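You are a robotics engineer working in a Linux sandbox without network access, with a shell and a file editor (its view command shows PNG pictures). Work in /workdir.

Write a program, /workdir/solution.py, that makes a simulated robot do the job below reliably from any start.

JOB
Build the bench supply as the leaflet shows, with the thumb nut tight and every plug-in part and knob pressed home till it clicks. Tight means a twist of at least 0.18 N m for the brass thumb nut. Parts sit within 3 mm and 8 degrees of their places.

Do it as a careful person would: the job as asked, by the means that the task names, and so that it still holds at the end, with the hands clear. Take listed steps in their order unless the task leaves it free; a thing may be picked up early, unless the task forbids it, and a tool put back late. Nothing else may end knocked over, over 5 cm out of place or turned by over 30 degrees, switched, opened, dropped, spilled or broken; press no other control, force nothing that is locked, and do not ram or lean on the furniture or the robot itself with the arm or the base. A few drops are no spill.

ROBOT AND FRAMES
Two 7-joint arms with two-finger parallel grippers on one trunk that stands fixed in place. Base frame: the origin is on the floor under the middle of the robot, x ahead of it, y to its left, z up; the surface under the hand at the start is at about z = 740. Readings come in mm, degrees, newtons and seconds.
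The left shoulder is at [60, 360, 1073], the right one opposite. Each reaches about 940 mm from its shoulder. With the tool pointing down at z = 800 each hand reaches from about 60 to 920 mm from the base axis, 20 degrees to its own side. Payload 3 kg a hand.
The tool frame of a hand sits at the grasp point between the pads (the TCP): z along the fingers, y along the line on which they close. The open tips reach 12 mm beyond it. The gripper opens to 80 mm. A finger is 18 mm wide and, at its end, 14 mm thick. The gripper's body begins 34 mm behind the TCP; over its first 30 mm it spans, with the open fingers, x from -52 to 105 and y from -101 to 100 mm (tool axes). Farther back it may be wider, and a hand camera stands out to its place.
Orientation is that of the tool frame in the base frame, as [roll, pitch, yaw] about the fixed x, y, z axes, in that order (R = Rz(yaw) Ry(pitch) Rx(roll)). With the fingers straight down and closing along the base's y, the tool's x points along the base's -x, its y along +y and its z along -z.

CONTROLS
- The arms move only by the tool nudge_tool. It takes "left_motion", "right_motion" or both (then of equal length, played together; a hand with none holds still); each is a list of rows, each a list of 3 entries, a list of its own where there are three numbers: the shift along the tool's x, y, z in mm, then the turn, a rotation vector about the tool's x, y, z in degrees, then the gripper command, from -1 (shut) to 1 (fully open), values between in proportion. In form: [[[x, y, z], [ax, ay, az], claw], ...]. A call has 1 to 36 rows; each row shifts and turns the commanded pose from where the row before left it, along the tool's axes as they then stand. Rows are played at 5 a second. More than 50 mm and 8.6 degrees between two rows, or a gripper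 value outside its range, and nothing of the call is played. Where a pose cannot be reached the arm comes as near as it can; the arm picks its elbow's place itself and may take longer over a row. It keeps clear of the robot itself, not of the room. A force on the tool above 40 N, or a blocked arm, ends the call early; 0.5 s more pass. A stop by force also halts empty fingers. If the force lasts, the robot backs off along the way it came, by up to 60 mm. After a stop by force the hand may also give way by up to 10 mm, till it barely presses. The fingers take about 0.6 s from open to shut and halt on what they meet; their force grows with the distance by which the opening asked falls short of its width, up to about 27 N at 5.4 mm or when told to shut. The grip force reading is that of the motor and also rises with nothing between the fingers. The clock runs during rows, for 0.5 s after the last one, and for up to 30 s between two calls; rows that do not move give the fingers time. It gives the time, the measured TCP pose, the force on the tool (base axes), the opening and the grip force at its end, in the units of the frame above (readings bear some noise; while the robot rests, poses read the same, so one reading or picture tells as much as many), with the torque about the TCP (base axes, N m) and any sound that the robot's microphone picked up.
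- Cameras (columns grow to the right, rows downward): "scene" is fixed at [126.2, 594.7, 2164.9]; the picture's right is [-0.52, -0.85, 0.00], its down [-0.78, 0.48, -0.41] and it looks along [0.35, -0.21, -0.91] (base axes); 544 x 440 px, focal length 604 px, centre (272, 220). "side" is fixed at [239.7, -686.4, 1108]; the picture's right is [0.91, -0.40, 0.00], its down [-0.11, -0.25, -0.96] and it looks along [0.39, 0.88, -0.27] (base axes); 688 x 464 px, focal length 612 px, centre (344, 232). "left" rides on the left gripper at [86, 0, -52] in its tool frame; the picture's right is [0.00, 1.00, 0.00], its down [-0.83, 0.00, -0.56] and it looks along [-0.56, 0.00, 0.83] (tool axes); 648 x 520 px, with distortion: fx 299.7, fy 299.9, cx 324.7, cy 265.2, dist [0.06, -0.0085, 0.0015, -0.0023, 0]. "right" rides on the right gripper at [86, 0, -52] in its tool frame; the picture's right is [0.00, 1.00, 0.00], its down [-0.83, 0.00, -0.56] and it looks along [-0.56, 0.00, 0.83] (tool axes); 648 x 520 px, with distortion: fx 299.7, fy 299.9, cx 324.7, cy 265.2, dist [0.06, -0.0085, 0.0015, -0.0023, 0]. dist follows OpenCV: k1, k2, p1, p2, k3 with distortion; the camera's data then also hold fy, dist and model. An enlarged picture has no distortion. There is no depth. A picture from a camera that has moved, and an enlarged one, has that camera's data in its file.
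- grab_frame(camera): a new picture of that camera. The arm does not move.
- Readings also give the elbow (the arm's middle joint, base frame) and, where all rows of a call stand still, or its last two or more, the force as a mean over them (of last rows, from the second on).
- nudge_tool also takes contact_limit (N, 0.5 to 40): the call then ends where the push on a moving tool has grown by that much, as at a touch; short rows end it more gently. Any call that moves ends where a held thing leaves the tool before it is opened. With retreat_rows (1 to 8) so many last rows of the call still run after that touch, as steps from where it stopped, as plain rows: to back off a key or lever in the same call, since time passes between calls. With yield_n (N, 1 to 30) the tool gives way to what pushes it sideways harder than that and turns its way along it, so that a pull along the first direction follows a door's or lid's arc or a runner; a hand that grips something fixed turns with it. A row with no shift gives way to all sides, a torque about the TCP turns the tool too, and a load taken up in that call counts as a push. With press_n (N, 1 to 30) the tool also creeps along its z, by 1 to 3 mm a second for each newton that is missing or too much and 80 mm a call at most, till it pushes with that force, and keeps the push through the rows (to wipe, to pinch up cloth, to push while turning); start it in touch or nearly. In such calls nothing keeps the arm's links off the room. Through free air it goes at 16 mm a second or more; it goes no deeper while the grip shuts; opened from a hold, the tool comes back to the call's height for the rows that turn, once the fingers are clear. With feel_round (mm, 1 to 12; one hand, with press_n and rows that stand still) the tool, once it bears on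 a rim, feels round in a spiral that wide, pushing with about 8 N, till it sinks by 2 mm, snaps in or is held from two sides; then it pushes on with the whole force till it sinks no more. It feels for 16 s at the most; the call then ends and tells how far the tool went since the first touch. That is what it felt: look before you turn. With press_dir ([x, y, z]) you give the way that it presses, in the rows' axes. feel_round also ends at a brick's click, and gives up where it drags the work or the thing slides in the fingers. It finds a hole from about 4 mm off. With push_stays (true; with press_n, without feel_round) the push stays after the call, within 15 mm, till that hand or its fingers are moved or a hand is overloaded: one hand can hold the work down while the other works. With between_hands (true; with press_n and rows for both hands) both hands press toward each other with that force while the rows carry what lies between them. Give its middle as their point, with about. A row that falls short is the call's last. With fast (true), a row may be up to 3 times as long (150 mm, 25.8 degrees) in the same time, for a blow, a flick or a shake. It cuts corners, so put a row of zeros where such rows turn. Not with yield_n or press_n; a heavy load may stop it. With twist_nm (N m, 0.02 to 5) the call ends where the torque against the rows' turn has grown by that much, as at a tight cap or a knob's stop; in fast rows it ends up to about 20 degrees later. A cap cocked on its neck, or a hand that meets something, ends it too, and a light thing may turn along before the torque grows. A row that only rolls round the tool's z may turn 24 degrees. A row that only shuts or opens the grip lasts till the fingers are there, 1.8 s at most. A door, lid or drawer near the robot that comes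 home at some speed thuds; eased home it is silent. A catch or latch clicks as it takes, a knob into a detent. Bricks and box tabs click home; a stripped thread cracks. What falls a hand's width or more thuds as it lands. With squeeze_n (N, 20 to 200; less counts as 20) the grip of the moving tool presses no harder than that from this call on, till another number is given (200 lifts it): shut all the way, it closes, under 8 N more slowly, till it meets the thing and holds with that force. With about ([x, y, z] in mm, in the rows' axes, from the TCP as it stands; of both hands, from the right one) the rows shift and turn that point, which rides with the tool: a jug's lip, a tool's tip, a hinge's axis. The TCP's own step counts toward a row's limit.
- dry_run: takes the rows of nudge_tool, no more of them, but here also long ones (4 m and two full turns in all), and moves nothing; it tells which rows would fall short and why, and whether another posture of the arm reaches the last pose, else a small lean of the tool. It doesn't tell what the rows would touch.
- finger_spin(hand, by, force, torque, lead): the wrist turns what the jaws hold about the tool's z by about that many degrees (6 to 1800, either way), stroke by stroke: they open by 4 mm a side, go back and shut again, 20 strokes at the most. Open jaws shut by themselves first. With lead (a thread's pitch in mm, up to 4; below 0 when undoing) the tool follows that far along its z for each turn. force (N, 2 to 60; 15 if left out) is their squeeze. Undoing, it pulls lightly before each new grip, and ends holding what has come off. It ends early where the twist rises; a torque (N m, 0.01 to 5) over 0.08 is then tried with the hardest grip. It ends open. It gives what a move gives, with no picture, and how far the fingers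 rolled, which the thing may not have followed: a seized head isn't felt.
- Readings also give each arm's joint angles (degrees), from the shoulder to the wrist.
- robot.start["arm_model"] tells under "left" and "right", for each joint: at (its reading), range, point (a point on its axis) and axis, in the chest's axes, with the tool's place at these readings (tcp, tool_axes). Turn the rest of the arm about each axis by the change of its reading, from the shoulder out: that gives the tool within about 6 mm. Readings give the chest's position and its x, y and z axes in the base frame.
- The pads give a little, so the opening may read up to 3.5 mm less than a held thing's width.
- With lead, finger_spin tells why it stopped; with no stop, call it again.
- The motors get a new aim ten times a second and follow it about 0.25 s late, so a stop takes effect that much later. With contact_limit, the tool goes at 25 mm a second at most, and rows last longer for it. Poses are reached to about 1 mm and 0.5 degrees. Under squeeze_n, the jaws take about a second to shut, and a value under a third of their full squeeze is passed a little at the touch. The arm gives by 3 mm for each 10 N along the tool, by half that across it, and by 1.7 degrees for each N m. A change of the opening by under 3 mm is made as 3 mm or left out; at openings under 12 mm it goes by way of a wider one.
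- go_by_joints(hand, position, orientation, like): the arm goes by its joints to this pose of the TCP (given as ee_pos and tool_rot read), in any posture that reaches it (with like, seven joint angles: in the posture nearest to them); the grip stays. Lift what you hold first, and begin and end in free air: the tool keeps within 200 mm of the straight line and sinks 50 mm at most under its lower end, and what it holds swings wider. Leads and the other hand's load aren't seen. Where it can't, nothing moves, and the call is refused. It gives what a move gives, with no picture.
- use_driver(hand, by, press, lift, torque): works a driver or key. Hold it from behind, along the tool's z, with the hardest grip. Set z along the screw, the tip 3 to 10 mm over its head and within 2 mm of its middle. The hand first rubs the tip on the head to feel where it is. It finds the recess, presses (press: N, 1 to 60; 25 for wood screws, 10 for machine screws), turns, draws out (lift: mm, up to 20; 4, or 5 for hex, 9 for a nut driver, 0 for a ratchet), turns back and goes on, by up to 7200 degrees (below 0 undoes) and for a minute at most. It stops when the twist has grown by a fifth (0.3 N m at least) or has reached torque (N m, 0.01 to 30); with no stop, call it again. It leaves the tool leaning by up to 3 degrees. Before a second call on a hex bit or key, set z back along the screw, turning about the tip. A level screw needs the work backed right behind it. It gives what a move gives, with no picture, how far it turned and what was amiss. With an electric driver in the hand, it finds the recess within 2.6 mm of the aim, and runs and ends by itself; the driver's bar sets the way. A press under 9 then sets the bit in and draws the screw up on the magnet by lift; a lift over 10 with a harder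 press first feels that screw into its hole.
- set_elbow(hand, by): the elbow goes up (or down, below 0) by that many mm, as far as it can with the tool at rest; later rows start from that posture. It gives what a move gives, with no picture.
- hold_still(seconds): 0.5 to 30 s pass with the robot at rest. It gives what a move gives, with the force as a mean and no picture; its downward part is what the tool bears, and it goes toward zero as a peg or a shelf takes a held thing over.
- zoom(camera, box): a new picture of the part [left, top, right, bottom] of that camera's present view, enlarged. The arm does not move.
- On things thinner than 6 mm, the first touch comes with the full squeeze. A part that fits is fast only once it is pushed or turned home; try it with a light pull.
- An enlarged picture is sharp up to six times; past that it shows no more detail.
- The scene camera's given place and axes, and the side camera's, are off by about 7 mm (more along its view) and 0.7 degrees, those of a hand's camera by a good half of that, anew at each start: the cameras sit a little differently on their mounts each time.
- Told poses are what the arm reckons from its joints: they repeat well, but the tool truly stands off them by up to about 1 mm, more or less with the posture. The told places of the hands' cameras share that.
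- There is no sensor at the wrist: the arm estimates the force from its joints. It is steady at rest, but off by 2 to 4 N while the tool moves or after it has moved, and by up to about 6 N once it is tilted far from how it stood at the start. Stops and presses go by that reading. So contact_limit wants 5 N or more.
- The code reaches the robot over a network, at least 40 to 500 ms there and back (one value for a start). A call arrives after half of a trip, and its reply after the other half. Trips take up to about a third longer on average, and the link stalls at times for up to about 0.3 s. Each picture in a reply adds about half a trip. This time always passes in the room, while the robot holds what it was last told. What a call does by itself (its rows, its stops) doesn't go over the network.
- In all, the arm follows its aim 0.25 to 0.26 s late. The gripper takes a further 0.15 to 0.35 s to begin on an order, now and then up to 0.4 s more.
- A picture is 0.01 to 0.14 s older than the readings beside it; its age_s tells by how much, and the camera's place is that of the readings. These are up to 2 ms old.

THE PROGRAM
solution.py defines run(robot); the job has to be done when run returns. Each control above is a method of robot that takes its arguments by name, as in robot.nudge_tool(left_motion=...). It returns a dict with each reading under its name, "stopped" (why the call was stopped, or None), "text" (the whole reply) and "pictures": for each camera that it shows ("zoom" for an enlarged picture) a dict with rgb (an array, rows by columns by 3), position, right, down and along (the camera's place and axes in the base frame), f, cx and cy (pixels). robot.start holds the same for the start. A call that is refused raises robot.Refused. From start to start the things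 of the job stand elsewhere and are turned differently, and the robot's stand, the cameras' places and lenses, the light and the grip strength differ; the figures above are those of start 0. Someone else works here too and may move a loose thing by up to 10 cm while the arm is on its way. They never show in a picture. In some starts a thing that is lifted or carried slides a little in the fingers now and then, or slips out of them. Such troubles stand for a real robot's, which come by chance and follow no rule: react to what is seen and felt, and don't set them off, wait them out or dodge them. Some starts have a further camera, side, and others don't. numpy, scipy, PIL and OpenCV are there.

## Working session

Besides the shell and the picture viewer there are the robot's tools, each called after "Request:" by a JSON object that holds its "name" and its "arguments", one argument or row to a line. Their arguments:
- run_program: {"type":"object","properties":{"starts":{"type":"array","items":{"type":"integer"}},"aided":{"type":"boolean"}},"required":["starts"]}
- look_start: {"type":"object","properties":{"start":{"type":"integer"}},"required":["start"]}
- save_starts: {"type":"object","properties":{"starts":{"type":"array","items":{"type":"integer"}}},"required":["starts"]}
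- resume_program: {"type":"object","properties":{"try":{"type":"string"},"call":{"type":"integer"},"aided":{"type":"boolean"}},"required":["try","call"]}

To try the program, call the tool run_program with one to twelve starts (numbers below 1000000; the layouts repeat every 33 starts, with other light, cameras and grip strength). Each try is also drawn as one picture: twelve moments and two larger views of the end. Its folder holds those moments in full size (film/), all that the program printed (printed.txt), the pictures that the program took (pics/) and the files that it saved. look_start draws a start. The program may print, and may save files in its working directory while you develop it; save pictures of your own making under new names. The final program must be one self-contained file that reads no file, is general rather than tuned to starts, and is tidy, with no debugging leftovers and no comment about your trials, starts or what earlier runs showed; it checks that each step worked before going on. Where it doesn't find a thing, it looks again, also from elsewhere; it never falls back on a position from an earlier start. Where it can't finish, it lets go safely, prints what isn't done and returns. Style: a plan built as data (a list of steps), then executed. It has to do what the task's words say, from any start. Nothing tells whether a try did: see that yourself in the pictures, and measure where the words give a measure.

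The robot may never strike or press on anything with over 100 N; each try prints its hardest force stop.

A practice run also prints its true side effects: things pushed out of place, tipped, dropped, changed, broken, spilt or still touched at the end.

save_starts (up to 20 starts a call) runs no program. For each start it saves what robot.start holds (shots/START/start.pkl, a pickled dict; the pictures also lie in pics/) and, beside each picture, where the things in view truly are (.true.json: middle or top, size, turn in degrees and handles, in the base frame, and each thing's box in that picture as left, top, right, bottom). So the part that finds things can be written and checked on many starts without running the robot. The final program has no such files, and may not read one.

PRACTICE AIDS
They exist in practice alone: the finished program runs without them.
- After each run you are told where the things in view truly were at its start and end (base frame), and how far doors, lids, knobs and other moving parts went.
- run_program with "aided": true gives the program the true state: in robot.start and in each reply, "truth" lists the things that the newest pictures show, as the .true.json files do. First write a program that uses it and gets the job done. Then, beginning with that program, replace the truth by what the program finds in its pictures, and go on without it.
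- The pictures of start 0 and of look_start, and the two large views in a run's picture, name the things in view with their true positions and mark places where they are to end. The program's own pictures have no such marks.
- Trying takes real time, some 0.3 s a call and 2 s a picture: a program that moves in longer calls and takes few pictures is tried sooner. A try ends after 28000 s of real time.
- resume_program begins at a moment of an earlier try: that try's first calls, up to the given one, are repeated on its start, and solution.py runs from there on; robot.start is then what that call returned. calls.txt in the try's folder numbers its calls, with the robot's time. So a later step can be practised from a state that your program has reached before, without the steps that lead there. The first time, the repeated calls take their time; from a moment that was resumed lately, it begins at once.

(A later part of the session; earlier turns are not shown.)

```bash
cd /workdir; cat src/f_find.py src/g_room.py
```

```text
# ---------------------------------------------------------------- finding things

def sight_fingers(view):
    """Shifts the mount of a picture's camera till the pads show where they are."""
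    pads = Shape(finger_solids(view.opening)[:2], 1, 2)
    offsets = itertools.product(np.arange(-16, 17, 2), np.arange(-12, 13, 1.5), np.arange(-12, 13, 1.5))
    facing = frame(view.camera.mount[:3, :3] @ turn(X, -15)[:3, :3])
    seeds = [view.tool @ shift(carry(facing, offset[::-1])) for offset in offsets]
    poses, _ = climb(lambda poses: likeness(pads, [view], poses)[0], seeds, [1, 1, 1, 0, 0, 0], keep=20)
    fits = [refine(pads, [view], pose, (2, 2, 2, 0.01, 0.01, 0.01), (1, 0.6, 0.4)) for pose in poses[:5]]
    pose, support = max(fits, key=lambda fit: fit[1])
    view.camera.mount = inverse(pose) @ view.pose
    return support


def align(shape, views, pose, spread, doubt, reaches=(2.5, 1.5, 0.9, 0.6)):
    """A flat-lying shape's pose, searched for within spread (mm) of a guess, and its support."""
    steps = np.linspace(-spread, spread, int(spread / 1.2) * 2 + 1)
    seeds = [shift(x, y, 0) @ pose for x in steps for y in steps]
    turns = np.degrees(spread / shape.size.max()) / 3
    poses, _ = climb(lambda poses: likeness(shape, views, poses)[0], seeds,
                     [1.5, 1.5, min(doubt[2], 1.5), 0, 0, turns], keep=8,
                     apart=lambda pose, others: distances(pose, others).min() > 2.5)
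    return max((refine(shape, views, pose, doubt, reaches) for pose in poses[:3]), key=lambda fit: fit[1])


def distances(pose, others):
    return np.linalg.norm(others[:, :3, 3] - pose[:3, 3], axis=1)


def calibrate(finger_views, board_views, board):
    """Fits a camera's mount and the board's pose to pictures of the fingers and of the board."""
    camera = board_views[0].camera
    pairs = [(view, Shape(finger_solids(view.opening), 0.4, 20)) for view in finger_views]
    found = [inverse(camera.mount)] * len(pairs)
    for view in board_views:
        pose, support = align(BOARD, [view], board, 8, (4, 4, 4, 0.5, 0.5, 1))
        if support > 0.6:
            pairs.append((view, BOARD))
            found.append(inverse(view.pose) @ pose)
    if len(pairs) < len(finger_views) + 2:
        return board, 0.0

    def seen_with(values):
        tool_seen, moved = inverse(camera.mount) @ nudged(values[:6]), board @ nudged(values[6:])
        return [tool_seen @ inverse(view.tool) @ moved if shape is BOARD else tool_seen for view, shape in pairs]

    def misses(values):
        rows = [values / doubt]
        for (view, shape), seen, alone in zip(pairs, seen_with(values), found):
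            points = shape.edge[::25]
            pixels = view.pixels(carry(alone, points))
            rows.append((view.pixels(carry(seen, points)) - pixels)[view.shows(pixels)].ravel())
        return np.concatenate(rows)

    doubt = np.array([1, 1, 1, 1, 1, 1, 6, 6, 6, 0.02, 0.02, 2])
    rough = least_squares(misses, np.zeros(12), loss='soft_l1').x
    rest, support = fit_edges(pairs, lambda values: seen_with(rough + values), doubt, (1.2, 0.8, 0.5))
    camera.mount = inverse(nudged((rough + rest)[:6])) @ camera.mount
    return board @ nudged((rough + rest)[6:]), support


def spots_of(shape, views, corners, height, count):
    """Places on the bench, between two corners, that have the colours of a shape."""
    x, y = np.meshgrid(*(np.arange(low, high, 3.0) for low, high in zip(*corners)))
    points = np.dstack([x, y, 0 * x + height])
    shares = np.bincount(shape.paint, minlength=len(PAINTS)) / len(shape.paint)
    paints = np.flatnonzero(shares[:len(PAINTS)] > 0.2)
    total, weight = 0, 0.3
    for view in views:
        pixels = view.project(points)
        layer = view.evidence[..., paints].max(2).clip(0).astype(np.float32)
        shown = view.shows(pixels)
        total = total + shown * cv2.remap(layer, pixels.astype(np.float32), None, cv2.INTER_LINEAR)
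        weight = weight + shown
    width = np.median(shape.size) / 3
    score = cv2.GaussianBlur(total / weight / 127, (0, 0), width / 3)
    score = (score - 0.8 * cv2.GaussianBlur(score, (0, 0), width * 1.2)) * (weight > 1)
    spots = []
    while len(spots) < count and score.max() > 0.04:
        spots.append(points.reshape(-1, 3)[score.argmax()])
        score[np.linalg.norm(points - spots[-1], axis=2) < 2.2 * width] = 0
    return spots


def best_views(views, point, count):
    """The pictures that show most of the surroundings of a point, and that largest."""
    around = point + 20 * DIRECTIONS[::8]

    def worth(view):
        ahead = carry(inverse(view.pose), point)
        return view.shows(view.project(around)).mean() ** 2 * view.lens[0, 0] / np.linalg.norm(ahead)
    return [view for view in sorted(views, key=worth, reverse=True)[:count] if worth(view) > 0.15]


def find_board(views, height):
    """The board's pose and its support, without a guess."""
    for spot in spots_of(BOARD, views, ((250, -400), (1000, 900)), height, 1):
        shown = best_views(views, spot, 1) or views[:1]
        steps = np.arange(-48, 49, 8)
        seeds = [shift(spot + [x, y, 0]) @ turn(Z, yaw) for yaw in range(0, 360, 6) for x in steps for y in steps]
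        poses, _ = climb(lambda poses: likeness(BOARD, shown, poses)[0], seeds, [5, 5, 1, 0, 0, 2], keep=24)
        return max((align(BOARD, shown, pose @ turn(Z, half), 9, (4, 4, 4, 0.5, 0.5, 2))
                    for pose in poses[:2] for half in (0, 180)), key=lambda fit: fit[1])
    return None, 0.0


def find_mat(views, board):
    """The pose of the mat that the board lies on, and its support."""
    seeds = [shift(board[:3, 3] + [x, y, -16]) for x in np.arange(-130, 131, 3) for y in np.arange(-250, 251, 4)]
    poses, _ = climb(lambda poses: likeness(MAT, views, poses)[0], seeds, [3, 3, 0, 0, 0, 1.5], keep=20)
    return refine(MAT, views, poses[0], (4, 4, 0.01, 0.01, 0.01, 1), (4, 2.5, 1.5, 1))


def find_leaflet(views, mat):
    """The pose of the leaflet that leans behind the mat, and its support."""
    seeds = [mat @ shift(x, y, 0) @ LEAFLET_ON_MAT for x in np.arange(-50, 51, 4) for y in np.arange(-150, 151, 5)]
    poses, _ = climb(lambda poses: likeness(LEAFLET, views, poses)[0], seeds, [4, 4, 0, 0, 0, 3], keep=20)
    return refine(LEAFLET, views, poses[0], (5, 5, 1, 0.5, 1, 2), (4, 2.5, 1.5))


class Ground:
    """The heights that loose parts can rest on."""
    CORNER, CELL = np.array([100, -700]), 2.0

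    def __init__(self, table, things):
        self.heights = np.full((900, 550), table, np.float32)
        outlines = [carry(pose, solid.corners) for solids, pose in things for solid in solids]
        for points in sorted(outlines, key=lambda points: points[:, 2].max()):
            cells = np.int32(16 * (points[:, :2] - self.CORNER) / self.CELL)
            cv2.fillConvexPoly(self.heights, cv2.convexHull(cells), float(points[:, 2].max()), shift=4)
        self.heights = cv2.erode(self.heights, np.ones((2, 2), np.uint8))

    def under(self, points):
        cells = np.clip((points[..., :2] - self.CORNER) / self.CELL + 0.5, 0, [549, 899]).astype(int)
        return self.heights[cells[..., 1], cells[..., 0]]

    def drop(self, kind, poses):
        """The poses raised or lowered till the part touches."""
        points = kind.rim @ poses[:, :3, :3].transpose(0, 2, 1) + poses[:, None, :3, 3]
        poses = poses.copy()
        poses[:, 2, 3] += (self.under(points) - points[..., 2]).max(1)
        return poses


RESTS = [np.eye(4), turn(X, 90), turn(Y, 90), turn(X, 180)]


@dataclass
class Sighting:
    kind: Kind
    pose: np.ndarray
    quality: float
    support: float

    @property
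    def worth(self):
        """How sure it is from afar, where colour tells most."""
        return self.quality + 0.3 * self.support

    @property
    def firmness(self):
        """How sure it is from close by, where edges tell most."""
        return self.support + 0.5 * self.quality


def search_part(kind, views, spot, ground, guess=None):
    """The likeliest pose of a part that rests near a spot."""
    random = np.random.default_rng(1)
    steps = np.array([-1, 0, 1]) * kind.radius / 4
    seeds = np.array([shift(spot + [x, y, 0]) @ turn(Z, yaw) @ rest
                      for rest in RESTS for yaw in range(0, 360, 15) for x in steps for y in steps])
    seeds = np.vstack([seeds, jittered(seeds, [3, 3, 0, 16, 16, 5], random)])
    if guess is not None:
        seeds = np.vstack([seeds, [guess], jittered(np.array([guess] * 200), [1.5, 1.5, 0, 4, 4, 4], random)])

    coarse = [view.reduced(spot) for view in views]

    def merit(poses):
        quality, area = likeness(kind.shape, coarse, poses)
        askew = np.sqrt(1 - np.minimum(abs(poses[:, 2, 2:] if kind.round else poses[:, 2, :3]), 1) ** 2)
        askew = np.minimum(askew.min(1), abs(poses[:, 2, 2])) if kind.round else askew.min(1)
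        return quality * (area / kind.radius ** 2) ** 0.3 - 0.15 * np.minimum(askew, 0.3) - 0.02 * (poses[:, 2, 2] < -0.7)

    def apart(pose, others):
        alike = others[:, :3, 2] @ pose[:3, 2] > 0.95
        if not kind.round:
            alike &= abs(others[:, :3, 0] @ pose[:3, 0]) > 0.95
        return not (alike & (distances(pose, others) < kind.radius / 3)).any()

    poses, scores = climb(merit, seeds, [2.5, 2.5, 0, 8, 8, 8], 10, lambda poses: ground.drop(kind, poses), apart=apart)
    fits = [refine(kind.shape, views, pose, (2, 2, 1.5, 5, 5, 5), (1.8, 1.2, 0.8, 0.6))
            for pose in poses[:3][scores[:3] > scores[0] - 0.06]]
    if guess is not None:
        fits.append(refine(kind.shape, views, guess, (3, 3, 2, 5, 5, 5), (3, 1.8, 1.2, 0.8, 0.6)))
    poses, supports = (np.array(column) for column in zip(*fits))
    scores = merit(poses) + 0.3 * supports
    best = (scores if guess is None else scores + supports - np.minimum(distances(guess, poses), 10) / 70).argmax()
    return Sighting(kind, poses[best], likeness(kind.shape, coarse, poses)[0][best], supports[best])


def search_held(kind, views, guess, tool, spread):
    """The likeliest pose of a part in the fingers; spread is along and about the tool's axes."""
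    spread = np.array(spread, float)
    coarse = [view.reduced(guess[:3, 3]) for view in views]
    seeds = np.vstack([[guess], jittered(np.array([guess] * 1500), spread, np.random.default_rng(2), tool)])

    def merit(poses):
        shifts = (poses[:, :3, 3] - guess[:3, 3]) @ tool[:3, :3]
        turns = Rotation.from_matrix(poses[:, :3, :3] @ guess[:3, :3].T).as_rotvec(degrees=True) @ tool[:3, :3]
        return likeness(kind.shape, coarse, poses)[0] - 0.012 * ((np.c_[shifts, turns] / spread) ** 2).sum(1)

    poses, _ = climb(merit, seeds, spread / 3, 8, axes=tool)
    fits = [refine(kind.shape, views, pose, spread / 2, (1.5, 1, 0.7, 0.5), tool) for pose in (guess, *poses[:2])]
    poses, supports = (np.array(column) for column in zip(*fits))
    best = (merit(poses) + 1.5 * supports).argmax()
    return Sighting(kind, poses[best], likeness(kind.shape, coarse, poses)[0][best], supports[best])


def overlap(kind, pose, other, other_pose):
    """Whether two parts would have to lie in one another."""
    if np.linalg.norm(pose[:3, 3] - other_pose[:3, 3]) > kind.radius + other.radius:
        return False
    return any((abs(carry(inverse(there) @ here, 0.6 * a.rim)) < b.shape.size / 2).all(1).mean() > 0.1
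               for a, here, b, there in ((kind, pose, other, other_pose), (other, other_pose, kind, pose)))


def find_parts(kinds, views, corners, ground, mirages):
    """Sightings of as many of the wanted parts as the pictures show, but for known mirages."""
    sightings = []
    for kind in dict.fromkeys(kinds):
        alike = sum(other.shape.main_paint == kind.shape.main_paint for other in kinds)
        for spot in spots_of(kind.shape, views, corners, ground.heights.min() + 18, alike + 4):
            shown = best_views(views, spot, 3)
            if shown:
                sightings.append(search_part(kind, shown, spot, ground))
    sightings = [s for s in sightings if s.worth > 0.75 or not any(
        kind is s.kind and np.linalg.norm(point - s.pose[:3, 3]) < 15 for kind, point in mirages)]
    taken = []
    for sighting in sorted(sightings, key=lambda sighting: -sighting.worth):
        if (sighting.quality > 0.2 and sum(s.kind is sighting.kind for s in taken) < kinds.count(sighting.kind)
                and not any(overlap(sighting.kind, sighting.pose, s.kind, s.pose) for s in taken)):
            taken.append(sighting)
    return taken


# ---------------------------------------------------------------- room for the hands

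TIP = 12.3


def hand_boxes(inner, outer, load=None):
    """Boxes round a hand whose jaws move between two openings, with what lies behind each.

    Gives their middles and half sizes in the tool's frame; load is points that ride with it."""
    boxes = [((-36, -105, -260), (36, 105, -32)), ((-55, -20, -260), (0, 20, -36)),
             ((0, -22, -260), (109, 22, -29)), ((-78, -78, -280), (78, 78, -108))]
    for side in (-1, 1):
        for x, thick, z in ((9, 14.5, TIP), (10, 21, -5), (10.5, 27, -13)):
            near, far = sorted((side * inner / 2, side * (outer / 2 + thick)))
            boxes.append(((-x, near, -40), (x, far, z)))
    if load is not None:
        boxes.append((load.min(0), load.max(0)))
    low, high = np.array(boxes, np.float32).transpose(1, 0, 2)
    return (low + high) / 2, (high - low) / 2


def room_between(tool, boxes, other_tools, other_boxes):
    """The least distance between one hand and the other in each of its poses."""
    others = inverse(tool) @ other_tools
    own = np.broadcast_to(np.eye(3), (len(others), 3, 3))
    theirs = others[:, :3, :3].transpose(0, 2, 1)
    axes = np.concatenate([own, theirs, unit(np.cross(own[:, :, None], theirs[:, None]).reshape(-1, 9, 3))], 1)
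    turned = axes @ others[:, :3, :3]
    apart = (axes @ boxes[0].T)[..., None] - (turned @ other_boxes[0].T + axes @ others[:, :3, 3:])[:, :, None]
    spans = (abs(axes) @ boxes[1].T)[..., None] + (abs(turned) @ other_boxes[1].T)[:, :, None]
    real = np.linalg.norm(axes, axis=2)[..., None, None] > 0.5
    return np.where(real, abs(apart) - spans, -1e3).max(1).min((1, 2))


class Obstacles:
    """Points on things, and planes (normal and offset) that the hands keep in front of."""

    def __init__(self, points, planes=()):
        self.points, self.planes = np.float32(points).reshape(-1, 3), np.reshape(planes, (-1, 4))

    def near(self, point, radius):
        return Obstacles(self.points[np.linalg.norm(self.points[:, :2] - point[:2], axis=1) < radius], self.planes)

    def room(self, tool, boxes, enough=8.0):
        """How far the boxes of a hand stay from everything, up to enough."""
        middles, halves = boxes
        facing = self.planes[:, :3] @ tool[:3, :3]
        offsets = self.planes[:, :3] @ tool[:3, 3] + self.planes[:, 3]
        room = (facing @ middles.T - abs(facing) @ halves.T + offsets[:, None]).min(initial=enough)
        points = np.float32(tool[:3, :3].T) @ (self.points - np.float32(tool[:3, 3])).T
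        points = points[:, points[2] < (middles + halves)[:, 2].max() + enough]
        for middle, half in zip(middles, halves):
            close = points[:, abs(points[0] - middle[0]) < half[0] + enough]
            room = (abs(close - middle[:, None]) - half[:, None]).max(0).min(initial=room)
        return room


@dataclass(eq=False)
class Part:
    """A part and its pose, which is None while it is held or has not been found."""
    kind: Kind
    pose: np.ndarray = None
    seated: bool = False
    tries: int = 0


class Bench:
    """What is known of where things are."""

    def __init__(self, kinds):
        self.parts = [Part(kind) for kind in kinds]
        self.board = self.mat = self.leaflet = None

    @property
    def table(self):
        return 740 if self.board is None else self.board[2, 3] - 28

    def placed(self, without=None):
        return [part for part in self.parts if part.pose is not None and part is not without]

    def obstacles(self, without=None):
        things = [(BOARD, self.board), (MAT, self.mat), (SILL, self.mat)]
        things += [(part.kind.shape, part.pose) for part in self.placed(without)]
        planes = [(0, 0, 1, -self.table)]
        if self.leaflet is not None:
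            things += [(LEAFLET, self.leaflet @ shift(-4, y, 4)) for y in (-6, 6)]
        if self.mat is not None:
            planes += [np.r_[-self.mat[:3, k], self.mat[:3, k] @ self.mat[:3, 3] + wall] for k, wall in enumerate(WALLS)]
        points = [carry(pose, shape.surface) for shape, pose in things if pose is not None]
        return Obstacles(np.vstack(points + [np.zeros((0, 3))]), planes)

    def ground(self):
        things = [(BOARD.solids, self.board), (MAT.solids, self.mat)]
        return Ground(self.table, things + [(part.kind.shape.solids, part.pose) for part in self.parts if part.seated])

    def mask(self, view, part=None, at=None, fittings=True, loose=True):
        """Masks the fingers and known things other than a part; those behind a point at are left."""
        things = [([*LEAFLET.solids, LEAFLET_FOOT], self.leaflet, 3)]
        things += [(STANDS, self.mat, 0.3)] + [(FITTINGS, self.board, 0.3)] * fittings
        things += [(other.kind.shape.solids, other.pose, 0.7) for other in self.placed(part) if loose or other.seated]
        eye = view.pose[:3, 3]
        depth = np.inf if at is None else np.linalg.norm(at[:2] - eye[:2])
        view.unhide()
        view.hide(finger_solids(view.opening), view.tool, 1.5)
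        for solids, pose, margin in things:
            if pose is not None:
                view.hide([solid for solid in solids
                           if np.linalg.norm(carry(pose, solid.corners.mean(0))[:2] - eye[:2]) < depth], pose, margin)
        return view

    def move_board(self, pose):
        for part in self.parts:
            if part.seated:
                part.pose = pose @ inverse(self.board) @ part.pose
        self.board = pose
```

```bash
cd /workdir; cat src/h_rig.py src/i_plan.py
```

```text
# ---------------------------------------------------------------- moving

def rows_through(start, path, claw, stride=(48, 8.3)):
    """Rows of nudge_tool that lead from a pose through others."""
    rows = []
    for goal in path:
        whole, last = step_of(inverse(start) @ goal), start
        count = int(np.ceil(max(*np.divide(gap(start, goal), stride), 1)))
        for k in range(1, count + 1):
            pose = start @ nudged(whole * k / count)
            step, last = step_of(inverse(last) @ pose), pose
            rows.append([step[:3].tolist(), step[3:].tolist(), claw])
        start = goal
    return rows


class Arm:
    """One arm with its hand and camera. load is the part it holds, at pose hold in the tool's frame."""

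    def __init__(self, robot, side, readings, bench):
        self.robot, self.side, self.readings, self.bench = robot, side, readings, bench
        chest = frame(np.transpose(readings['chest axes']), readings['chest position'])
        self.linkage = Linkage(readings['arm_model'][side], chest)
        picture = readings['pictures'][side]
        axes = Rotation.from_matrix(np.transpose([picture['right'], picture['down'], picture['along']]))
        self.camera = Camera(inverse(self.pose) @ frame(axes.as_matrix(), picture['position']))
        self.picture_size = np.array(picture['rgb'].shape[1::-1])
        self.picture_centre, self.focal = np.array([picture['cx'], picture['cy']]), picture['f']
        self.claw, self.load, self.hold, self.other, self.clicked = 1.0, None, None, None, False

    def reading(self, name):
        return np.array(self.readings[f'{self.side}_{name}'], float)

    @property
    def pose(self):
        return frame(Rotation.from_euler('xyz', self.reading('tool_rot'), degrees=True).as_matrix(),
                     self.reading('ee_pos'))

    @property
    def opening(self):
        return float(self.reading('opening'))

    def boxes(self):
        load = carry(self.hold, self.load.kind.shape.corners) if self.load else None
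        return hand_boxes(0, self.opening, load)

    def call(self, control, **arguments):
        try:
            reply = getattr(self.robot, control)(**arguments)
        except self.robot.Refused as refusal:
            raise Trouble(f'{control} was refused: {refusal}') from refusal
        self.readings.update({name: value for name, value in reply.items() if name != 'pictures'})
        self.clicked |= any(sound in reply['text'] for sound in ('snap', 'click'))
        return reply

    def still(self, count):
        return [[[0, 0, 0], [0, 0, 0], self.claw]] * count

    def play(self, rows, **options):
        """Plays rows till they end or are stopped; gives the last reply."""
        for first in range(0, len(rows), 36):
            reply = self.call('nudge_tool', **{self.side + '_motion': rows[first:first + 36]}, **options)
            if reply['stopped']:
                break
        return reply

    def follow(self, path, stride=(48, 8.3), **options):
        reply = self.play(rows_through(self.pose, path, self.claw, stride) + self.still(1), **options)
        if reply['stopped']:
            raise Trouble(f'the {self.side} hand was stopped: {reply["stopped"]}')

    def line_up(self, goal, way, within):
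        """Goes straight to a pose, and corrects what is left over across a direction."""
        for attempt in range(6):
            miss = np.linalg.norm(np.cross(self.pose[:3, 3] - goal[:3, 3], way))
            distance, turned = gap(self.pose, goal)
            if miss < within + 0.04 * attempt and distance < 4 and turned < 0.6:
                return
            self.follow([shift(-1.5 * way * (attempt % 2)) @ goal])
        if miss > 2 or distance > 5:
            raise Trouble(f'the {self.side} hand falls short of its aim')

    def touch(self, goal, force=8):
        """Goes toward a pose till it meets something; gives how far it stopped short."""
        self.play(rows_through(self.pose, [goal], self.claw, (5, 2)) + self.still(1), contact_limit=force)
        return gap(self.pose, goal)[0]

    def press(self, force, seconds, **options):
        """Pushes straight down; gives the reply."""
        down = self.pose[:3, :3].T @ -Z
        return self.play(self.still(int(5 * seconds)), press_n=force, press_dir=down.tolist(), **options)

    def rise(self, by):
        self.follow([shift(0, 0, by) @ self.pose])

    def back_off(self, by):
        self.follow([self.pose @ shift(0, 0, -by)])

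    def open(self, width):
        self.claw = float(np.clip(width / 40 - 1, -1, 1))
        if abs(self.opening - width) > 1.5:
            self.play(self.still(2))

    def shut(self):
        self.claw = -1.0
        self.play(self.still(3))

    def route(self, start, joints, goal, obstacles):
        """A clear path up, across and down to a pose, and the posture at its end."""
        final = self.linkage.solve(goal)
        if final is None:
            return None
        boxes, others = self.boxes(), self.other.boxes()
        count = int(max(abs(final - joints).max() / 7, gap(start, goal)[0] / 30)) + 1
        turns = [self.linkage.forward(joints + (final - joints) * k / count)[0] for k in range(1, count)]
        first, last = (obstacles.room(pose, boxes, 15) - 1 for pose in (start, goal))
        needed = np.minimum(np.minimum(first + 3 * np.arange(count + 1), last + 3 * np.arange(count + 1)[::-1]), 15)
        for rise in (0, 20, 45, 80, 120, 170):
            heights = np.maximum([start[2, 3], goal[2, 3]], min(start[2, 3], goal[2, 3]) + rise)
            ends = np.c_[[start[:2, 3], goal[:2, 3]], heights]
            path = [frame(pose[:3, :3], ends[0] + (ends[1] - ends[0]) * k / count)
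                    for k, pose in enumerate([start, *turns, goal])]
            if all(obstacles.room(pose, boxes, 15) >= least for pose, least in zip(path, needed)) and (
                    room_between(self.other.pose, others, np.array(path), boxes).min() > 12):
                posture = joints
                for pose in path:
                    posture = posture if posture is None else self.linkage.solve(pose, posture)
                if posture is not None:
                    return path + [goal], final
        return None

    def travel(self, goal):
        """Goes to a pose in free air, round whatever is in the way."""
        obstacles = self.bench.obstacles()
        for _ in range(3):
            start, joints = self.pose, self.reading('joint angles')
            if max(gap(start, goal)) < 4:
                return
            direct = self.route(start, joints, goal, obstacles)
            self.follow(direct[0] if direct else self.detour(start, joints, goal, obstacles))
        raise Trouble(f'the {self.side} hand does not get to its aim')

    def detour(self, start, joints, goal, obstacles):
        shoulder = self.linkage.points[0]
        for ends in ((start, goal), (start,), (goal,), (start, goal, None)):
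            stops = [frame(DOWN[:3, :3], shoulder + [400, -0.25 * shoulder[1], -100]) if end is None else
                     frame(end[:3, :3], np.r_[0.75 * end[:2, 3] + 0.25 * (shoulder[:2] + [200, 0]), self.bench.table + 210])
                     for end in ends]
            path, leg = [start], (None, joints)
            for stop in stops[:1] + stops[:0:-1] + [goal]:
                leg = leg and self.route(path[-1], leg[1], stop, obstacles)
                path += leg[0] if leg else []
            if leg:
                return path
        raise Trouble(f'no clear way for the {self.side} hand')

    def park(self):
        sign = 1 if self.side == 'left' else -1
        goal = shift(380, 570 if sign > 0 else -500, self.bench.table + 250) @ pointing(0)
        if gap(self.pose, goal)[0] > 20:
            self.travel(goal)

    def look(self, point=None, radius=None):
        """A picture: the whole view, or enlarged to a radius round a point."""
        half, centre = self.picture_size / 2, self.picture_size / 2
        if point is not None:
            ahead = carry(inverse(self.pose @ self.camera.mount), point)
            half = half * min(1, radius * self.focal / ahead[2] / half[1])
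            centre = np.clip(self.picture_centre + self.focal * ahead[:2] / ahead[2], half, self.picture_size - half)
        reply = self.robot.zoom(camera=self.side, box=np.r_[centre - half, centre + half].round().astype(int).tolist())
        return self.bench.mask(View(reply['pictures']['zoom'], self.camera, self.pose, self.opening), loose=False)

    def vantage(self, point, distance, slant, yaws):
        """A free tool pose from which the camera has a point in the middle of its view.

        slant is the wished angle of that view from the vertical, yaws are the wished headings."""
        obstacles, boxes = self.bench.obstacles(), self.boxes()
        square = angle(self.camera.mount[:3, 2], Z)
        for more in (0, 10, 20, 30):
            for yaw in yaws:
                pose = pointing(yaw, square - slant - more)
                pose[:3, 3] = point - carry(pose @ self.camera.mount, distance * Z)
                if obstacles.room(pose, boxes, 25) >= 25:
                    joints = self.linkage.solve(pose)
                    if joints is not None and self.linkage.strain(joints) < 1:
                        return pose
        return None

    def bearing(self, point):
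        x, y, _ = point - self.linkage.points[0]
        return np.degrees(np.arctan2(y, x))


# ---------------------------------------------------------------- planning

SLACK, HOVER = 6.0, 45.0
HAND_OVER_COST, PUT_DOWN_COST = 1.5, 5.0


@dataclass(eq=False)
class Grasp:
    """The tool's pose in a part's frame; entry names the end or side that the fingers come from."""
    kind: Kind
    pose: np.ndarray
    width: float
    cost: float = 0.0
    entry: str = 'other'

    @cached_property
    def boxes(self):
        return hand_boxes(self.width - 1, self.width + SLACK)

    @cached_property
    def possible(self):
        own = Obstacles(self.kind.shape.surface)
        return self.width < 70 and own.room(self.pose, hand_boxes(self.width + 1.6, self.width + SLACK), 1) > 0.4

    def levelled(self, degrees):
        """A rough grasp of a leaning part, with the jaws turned out of line with its faces."""
        pose = self.pose @ turn(X, degrees)
        points = carry(inverse(pose), self.kind.shape.surface)
        across = points[(abs(points[:, 0]) < 10) & (points[:, 2] < TIP + 1), 1]
        if not len(across):
            return self
        return Grasp(self.kind, pose @ shift(0, (across.min() + across.max()) / 2, 0), np.ptp(across),
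                     self.cost + abs(degrees) / 12)


@cache
def grasps_of(kind):
    """The grasps of a kind of part, but for those that its symmetry repeats."""
    entries = []
    for direction, width, breadth, low, high in kind.grips:
        face, half = turn(Z, direction - 90) @ shift(0, 0, (low + high) / 2), (high - low) / 2
        entries += [('top', face @ turn(Y, 180), width, half, breadth), ('bottom', face, width, half, breadth),
                    ('side', face @ turn(Y, 90), width, breadth, half)]
    if kind.rests_on(RESTS[0]) and kind.height > 15.5 and kind is not RING:
        x, y = kind.shape.size[:2] / 2 * (0.75 if kind.round else 1)
        entries += [('other', turn(X, 90), kind.height, y, x), ('other', turn(X, 90) @ turn(Y, 90), kind.height, x, y)]
    grasps = []
    for entry, facing, width, deep, wide in entries:
        offsets = {0}
        if entry == 'side':
            offsets |= {wide - k for k in (-3, -1.5, 0, 2, 4, 7) if k < wide} | {min(0, 7 - wide)}
        for offset, overlap, lean, flip in itertools.product(
                sorted(offsets), (6, 7, 8, 10, 12, 14, 17, 20), (0, 15, -15, 30, -30, 45, -45), (0, 180)):
            across = min(offset + 9, wide) - max(offset - 9, -wide)
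            pivot = min(overlap / 2, deep)
            pose = (facing @ shift(offset, 0, pivot - deep) @ turn(Y, lean) @ turn(Z, flip)
                    @ shift(0, 0, overlap - pivot - TIP))
            cost = (0.1 * abs(min(17, 2 * deep + 7) - overlap) + 0.25 * max(0, 9 - overlap)
                    + 0.12 * max(0, min(13, 2 * wide) - across) + (abs(lean) / 15) ** 1.5 * 0.4)
            grasps.append(Grasp(kind, pose, width, cost, entry))
    return sorted(grasps, key=lambda grasp: grasp.cost)


def grasp_held(arm):
    """The grasp in which an arm holds its part."""
    kind, pose = arm.load.kind, inverse(arm.hold)
    across = carry(arm.hold, kind.shape.surface)
    across = across[(abs(across[:, 0]) < 9) & (across[:, 2] < TIP), 1]
    square = abs(pose[2, 1]) < 0.09 and (kind.round or abs(pose[:2, 1]).max() > 0.996)
    entry = 'other' if not square else 'top' if pose[2, 2] < -0.68 else 'bottom' if pose[2, 2] > 0.68 else 'side'
    return Grasp(kind, pose, np.ptp(across) if len(across) else arm.opening, 0, entry)


@dataclass
class Choice:
    """A possible move: its cost, the tool's pose at its end, and the grasp and arm that it uses."""
    cost: float
    tool: np.ndarray
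    grasp: Grasp = None
    arm: Arm = None
    giver: np.ndarray = None


def cheapest(choices):
    return min(filter(None, choices), key=lambda choice: choice.cost, default=None)


class Planner:
    """Chooses how one part gets from where it is to its seat, among given obstacles."""

    def __init__(self, left, right, step, seat, obstacles):
        self.left, self.right, self.step, self.kind = left, right, step, step.kind
        self.seat, self.obstacles, self.round_seat = seat, obstacles, obstacles.near(seat[:3, 3], 170)
        self.strains, self.fits, self.offers, self.meetings = {}, {}, {}, {}

    def strain(self, arm, tool):
        """The cost of an arm's postures at a pose and on the way in; infinite if out of reach."""
        key = arm.side, (tool[:3, :3] * 20).round().astype(int).tobytes(), (tool[:3, 3] // 12).tobytes()
        if key not in self.strains:
            joints = arm.linkage.solve(tool)
            before = None if joints is None else arm.linkage.solve(tool @ shift(0, 0, -HOVER), joints)
            strain = np.inf if before is None else max(map(arm.linkage.strain, (joints, before)))
            self.strains[key] = 2 * strain if strain < 1.1 else np.inf
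        return self.strains[key]

    def fit(self, grasp, least=1.5):
        """The left hand's best pose for putting the part home in a grasp."""
        if grasp not in self.fits:
            best = None
            if grasp.entry == 'top' and angle(grasp.pose[:3, 2], -Z) < self.step.most_lean:
                tools = self.seat @ self.kind.turns @ grasp.pose
                for tool in sorted(tools, key=lambda tool: tool[0, 0] + 0.3 * tool[1, 0]):
                    room = self.round_seat.room(tool, grasp.boxes)
                    cost = 0.25 * max(0, 5 - room) + 0.1 * (1 + tool[0, 0])
                    if room > least and (best is None or cost < best.cost):
                        best = cheapest([best, Choice(cost + self.strain(self.left, tool), tool, grasp)])
            self.fits[grasp] = best if best and best.cost < np.inf else None
        return self.fits[grasp]

    def meeting(self, giving, taking):
        """The cost and the part's pose of the best place for two grasps to meet."""
        between = inverse(giving.pose) @ taking
        key = (between[:3, :3] * 8).round().astype(int).tobytes()
        if key not in self.meetings:
            level = swing(giving.pose[:3, 2] - taking[:3, 2], Y)
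            poses = [shift(400, 40, self.left.bench.table + height) @ turn(Z, yaw) @ turn(Y, roll) @ level
                     for height in (120, 170) for yaw in (0, -20, 20) for roll in range(0, 360, 15)]
            costs = [2 + (pose @ giving.pose)[2, 2] + (pose @ taking)[2, 2] + pose[2, 3] / 400 - 2.7 for pose in poses]
            found = []
            for cost, pose in sorted(zip(costs, poses), key=lambda pair: pair[0])[:60]:
                if cost < min((c for c, _ in found), default=3) and all(
                        self.obstacles.room(pose @ tool, giving.boxes, 15) >= 15 for tool in (giving.pose, taking)):
                    cost += self.strain(self.right, pose @ giving.pose)
                    cost += self.strain(self.left, pose @ taking) if cost < np.inf else 0
                    found += [(cost, pose @ giving.pose)] if cost < 5 else []
            self.meetings[key] = min(found, key=lambda pair: pair[0], default=None)
        return self.meetings[key]

    def offer(self, giving, least=2.0):
        """The best way for the left hand to take the part from above out of the right one."""
        if giving not in self.offers:
            best, options = None, []
            if giving.entry in ('side', 'bottom'):
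                spin = turn(Z, np.degrees(np.arctan2(giving.pose[1, 1], giving.pose[0, 1])))
                turns = spin @ self.kind.turns[::6] if self.kind.round else self.kind.turns
                tops = [grasp for grasp in grasps_of(self.kind)
                        if grasp.entry == 'top' and grasp.possible and grasp.pose[2, 2] < -0.8]
                for _, group in itertools.groupby(sorted(tops, key=lambda top: top.width), lambda top: top.width):
                    group = [(top, way @ top.pose) for top in group for way in turns]
                    rooms = room_between(giving.pose, giving.boxes, np.array([pose for _, pose in group]), group[0][0].boxes)
                    options += [(top.cost + 0.2 * max(0, 4 - room) + 0.8 * (abs(pose[:3, 1] @ giving.pose[:3, 1]) < 0.5),
                                 top, pose) for (top, pose), room in zip(group, rooms) if room > least]
            for cost, top, pose in sorted(options, key=lambda option: option[0]):
                if best and cost >= best.cost:
                    break
                fit = self.fit(top)
                cost += fit.cost if fit else PUT_DOWN_COST if self.kind.rests_on(RESTS[0]) else np.inf
                meeting = cost < (best.cost if best else np.inf) and self.meeting(giving, pose)
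                if meeting:
                    best = cheapest([best, Choice(cost + max(meeting[0], 0), meeting[1] @ inverse(giving.pose) @ pose,
                                                  Grasp(self.kind, pose, top.width, 0, 'top'), self.left, meeting[1])])
            self.offers[giving] = best
        return self.offers[giving]

    def onward(self, arm, grasp):
        """The cost of getting the part home from an arm's grasp."""
        if arm is self.left and self.fit(grasp):
            return self.fit(grasp).cost
        if arm is self.right and self.offer(grasp):
            return HAND_OVER_COST + self.offer(grasp).cost
        return PUT_DOWN_COST + HAND_OVER_COST + 2

    def pick(self, pose, ground, limit=np.inf, arms=None):
        """The best way to pick the part up from a pose, if one costs less than limit."""
        grasps, near = grasps_of(self.kind), self.obstacles.near(pose[:3, 3], 190)
        if self.kind.round:
            x, y = pose[2 if abs(pose[2, 2]) < 0.995 else 0, :2]
            pose = pose @ turn(Z, np.degrees(np.arctan2(-x, y)))
        tools = (pose @ self.kind.turns)[:, None] @ np.array([grasp.pose for grasp in grasps])
        rolls = np.degrees(np.arcsin(tools[..., 2, 1].clip(-1, 1)))
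        options = []
        for way, number in zip(*np.nonzero((tools[..., 2, 2] < -0.55) & (abs(rolls) < 48))):
            grasp, tool, roll = grasps[number], tools[way, number], rolls[way, number]
            cost = grasp.cost + 1.5 * (1 + tool[2, 2])
            for arm in arms or (self.left, self.right):
                straight = grasp.entry == 'top' if arm is self.left else grasp.entry in ('side', 'bottom')
                onward = (0 if arm is self.left else HAND_OVER_COST) if straight else PUT_DOWN_COST + HAND_OVER_COST + 2
                if abs(roll) < 30:
                    options.append((cost + onward, cost, arm, grasp, tool, 0))
                if abs(roll) > 9 and not (self.kind.round and grasp.entry == 'side'):
                    options += [(cost + PUT_DOWN_COST + HAND_OVER_COST + 2 + abs(roll) * share / 12, cost, arm, grasp,
                                 tool, share * roll) for share in (0.5, 0.9)]
        best = None
        for bound, cost, arm, grasp, tool, roll in sorted(options, key=lambda option: option[0]):
            if bound >= (best.cost if best else limit):
                break
            if not grasp.possible:
                continue
            if roll:
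                rough = grasp.levelled(roll)
                tool, grasp, cost = tool @ inverse(grasp.pose) @ rough.pose, rough, cost + abs(roll) / 12
            tips = carry(tool, [(x, y * (grasp.width / 2 + out), TIP) for x in (-9, 9) for y in (-1, 1) for out in (1, 16)])
            if (tips[:, 2] - ground.under(tips)).min() < 1.2 or not grasp.possible:
                continue
            room = near.room(tool, grasp.boxes, 4)
            if room > 1.2:
                cost += 0.2 * (4 - room) + self.strain(arm, tool) + 0.3 * (gap(arm.pose, tool)[1] > 10)
                if cost < np.inf:
                    cost += self.onward(arm, grasp)
                    if cost < (best.cost if best else limit):
                        best = Choice(cost, tool, grasp, arm)
        return best

    def free_spots(self, ground):
        """Flat spots that both arms reach, the roomiest first."""
        spots = np.array([(x, y, 0) for x in range(370, 600, 15) for y in range(-140, 220, 15)], float)
        spots[:, 2] = ground.under(spots)
        spots = spots[np.ptp(ground.under(spots[:, None] + 55 * DIRECTIONS), axis=1) < 1]
        tall = self.obstacles.points[self.obstacles.points[:, 2] > self.left.bench.table + 13][::5]
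        room = np.array([np.linalg.norm(tall[:, :2] - spot[:2], axis=1).min() for spot in spots])
        worth = np.minimum(room, 130) - 0.15 * np.linalg.norm(spots[:, :2] - [410, 60], axis=1)
        while len(spots):
            spot = spots[worth.argmax()]
            yield spot
            apart = np.linalg.norm(spots - spot, axis=1) > 70
            spots, worth = spots[apart], worth[apart]

    def put_down(self, arm, grasp, ground):
        """Where to put the part down so that the rest of its way is easiest."""
        best = None
        spin = np.eye(4)
        if self.kind.round:
            across = grasp.pose[:3, 1] if abs(grasp.pose[2, 1]) < 0.7 else grasp.pose[:3, 0]
            spin = turn(Z, -np.degrees(np.arctan2(across[1], across[0])))
        rests = [rest @ spin @ way for rest in RESTS if self.kind.rests_on(rest) for way in (np.eye(4), turn(Z, 180))]
        for spot in itertools.islice(self.free_spots(ground), 4):
            for rest, yaw in itertools.product(rests, range(0, 360, 30)):
                pose = ground.drop(self.kind, np.array([shift(spot) @ turn(Z, yaw) @ rest]))[0]
                tool = pose @ grasp.pose
                roll = np.degrees(np.arcsin(tool[2, 1]))
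                if tool[2, 2] > -0.6 or abs(roll) > 45:
                    continue
                hanging = tool @ turn(X, roll * (abs(roll) > 5)) @ inverse(grasp.pose)
                tool = shift(0, 0, 0.8) @ ground.drop(self.kind, np.array([hanging]))[0] @ grasp.pose
                tool[2, 3] += max(0, 1.2 - self.obstacles.room(tool, grasp.boxes))
                if self.obstacles.room(tool, grasp.boxes) < 1:
                    continue
                cost = abs(roll) / 10 + (tool @ inverse(grasp.pose) - pose)[2, 3] / 3 + self.strain(arm, tool)
                limit = best.cost - cost - 0.2 if best else 30
                if cost < np.inf and limit > 0:
                    again = self.pick(pose, ground, min(limit, PUT_DOWN_COST + HAND_OVER_COST + 2))
                    best = cheapest([best, Choice(cost + (again.cost if again else 20), tool, grasp, arm)])
            if best and best.cost < 12:
                break
        return best
```

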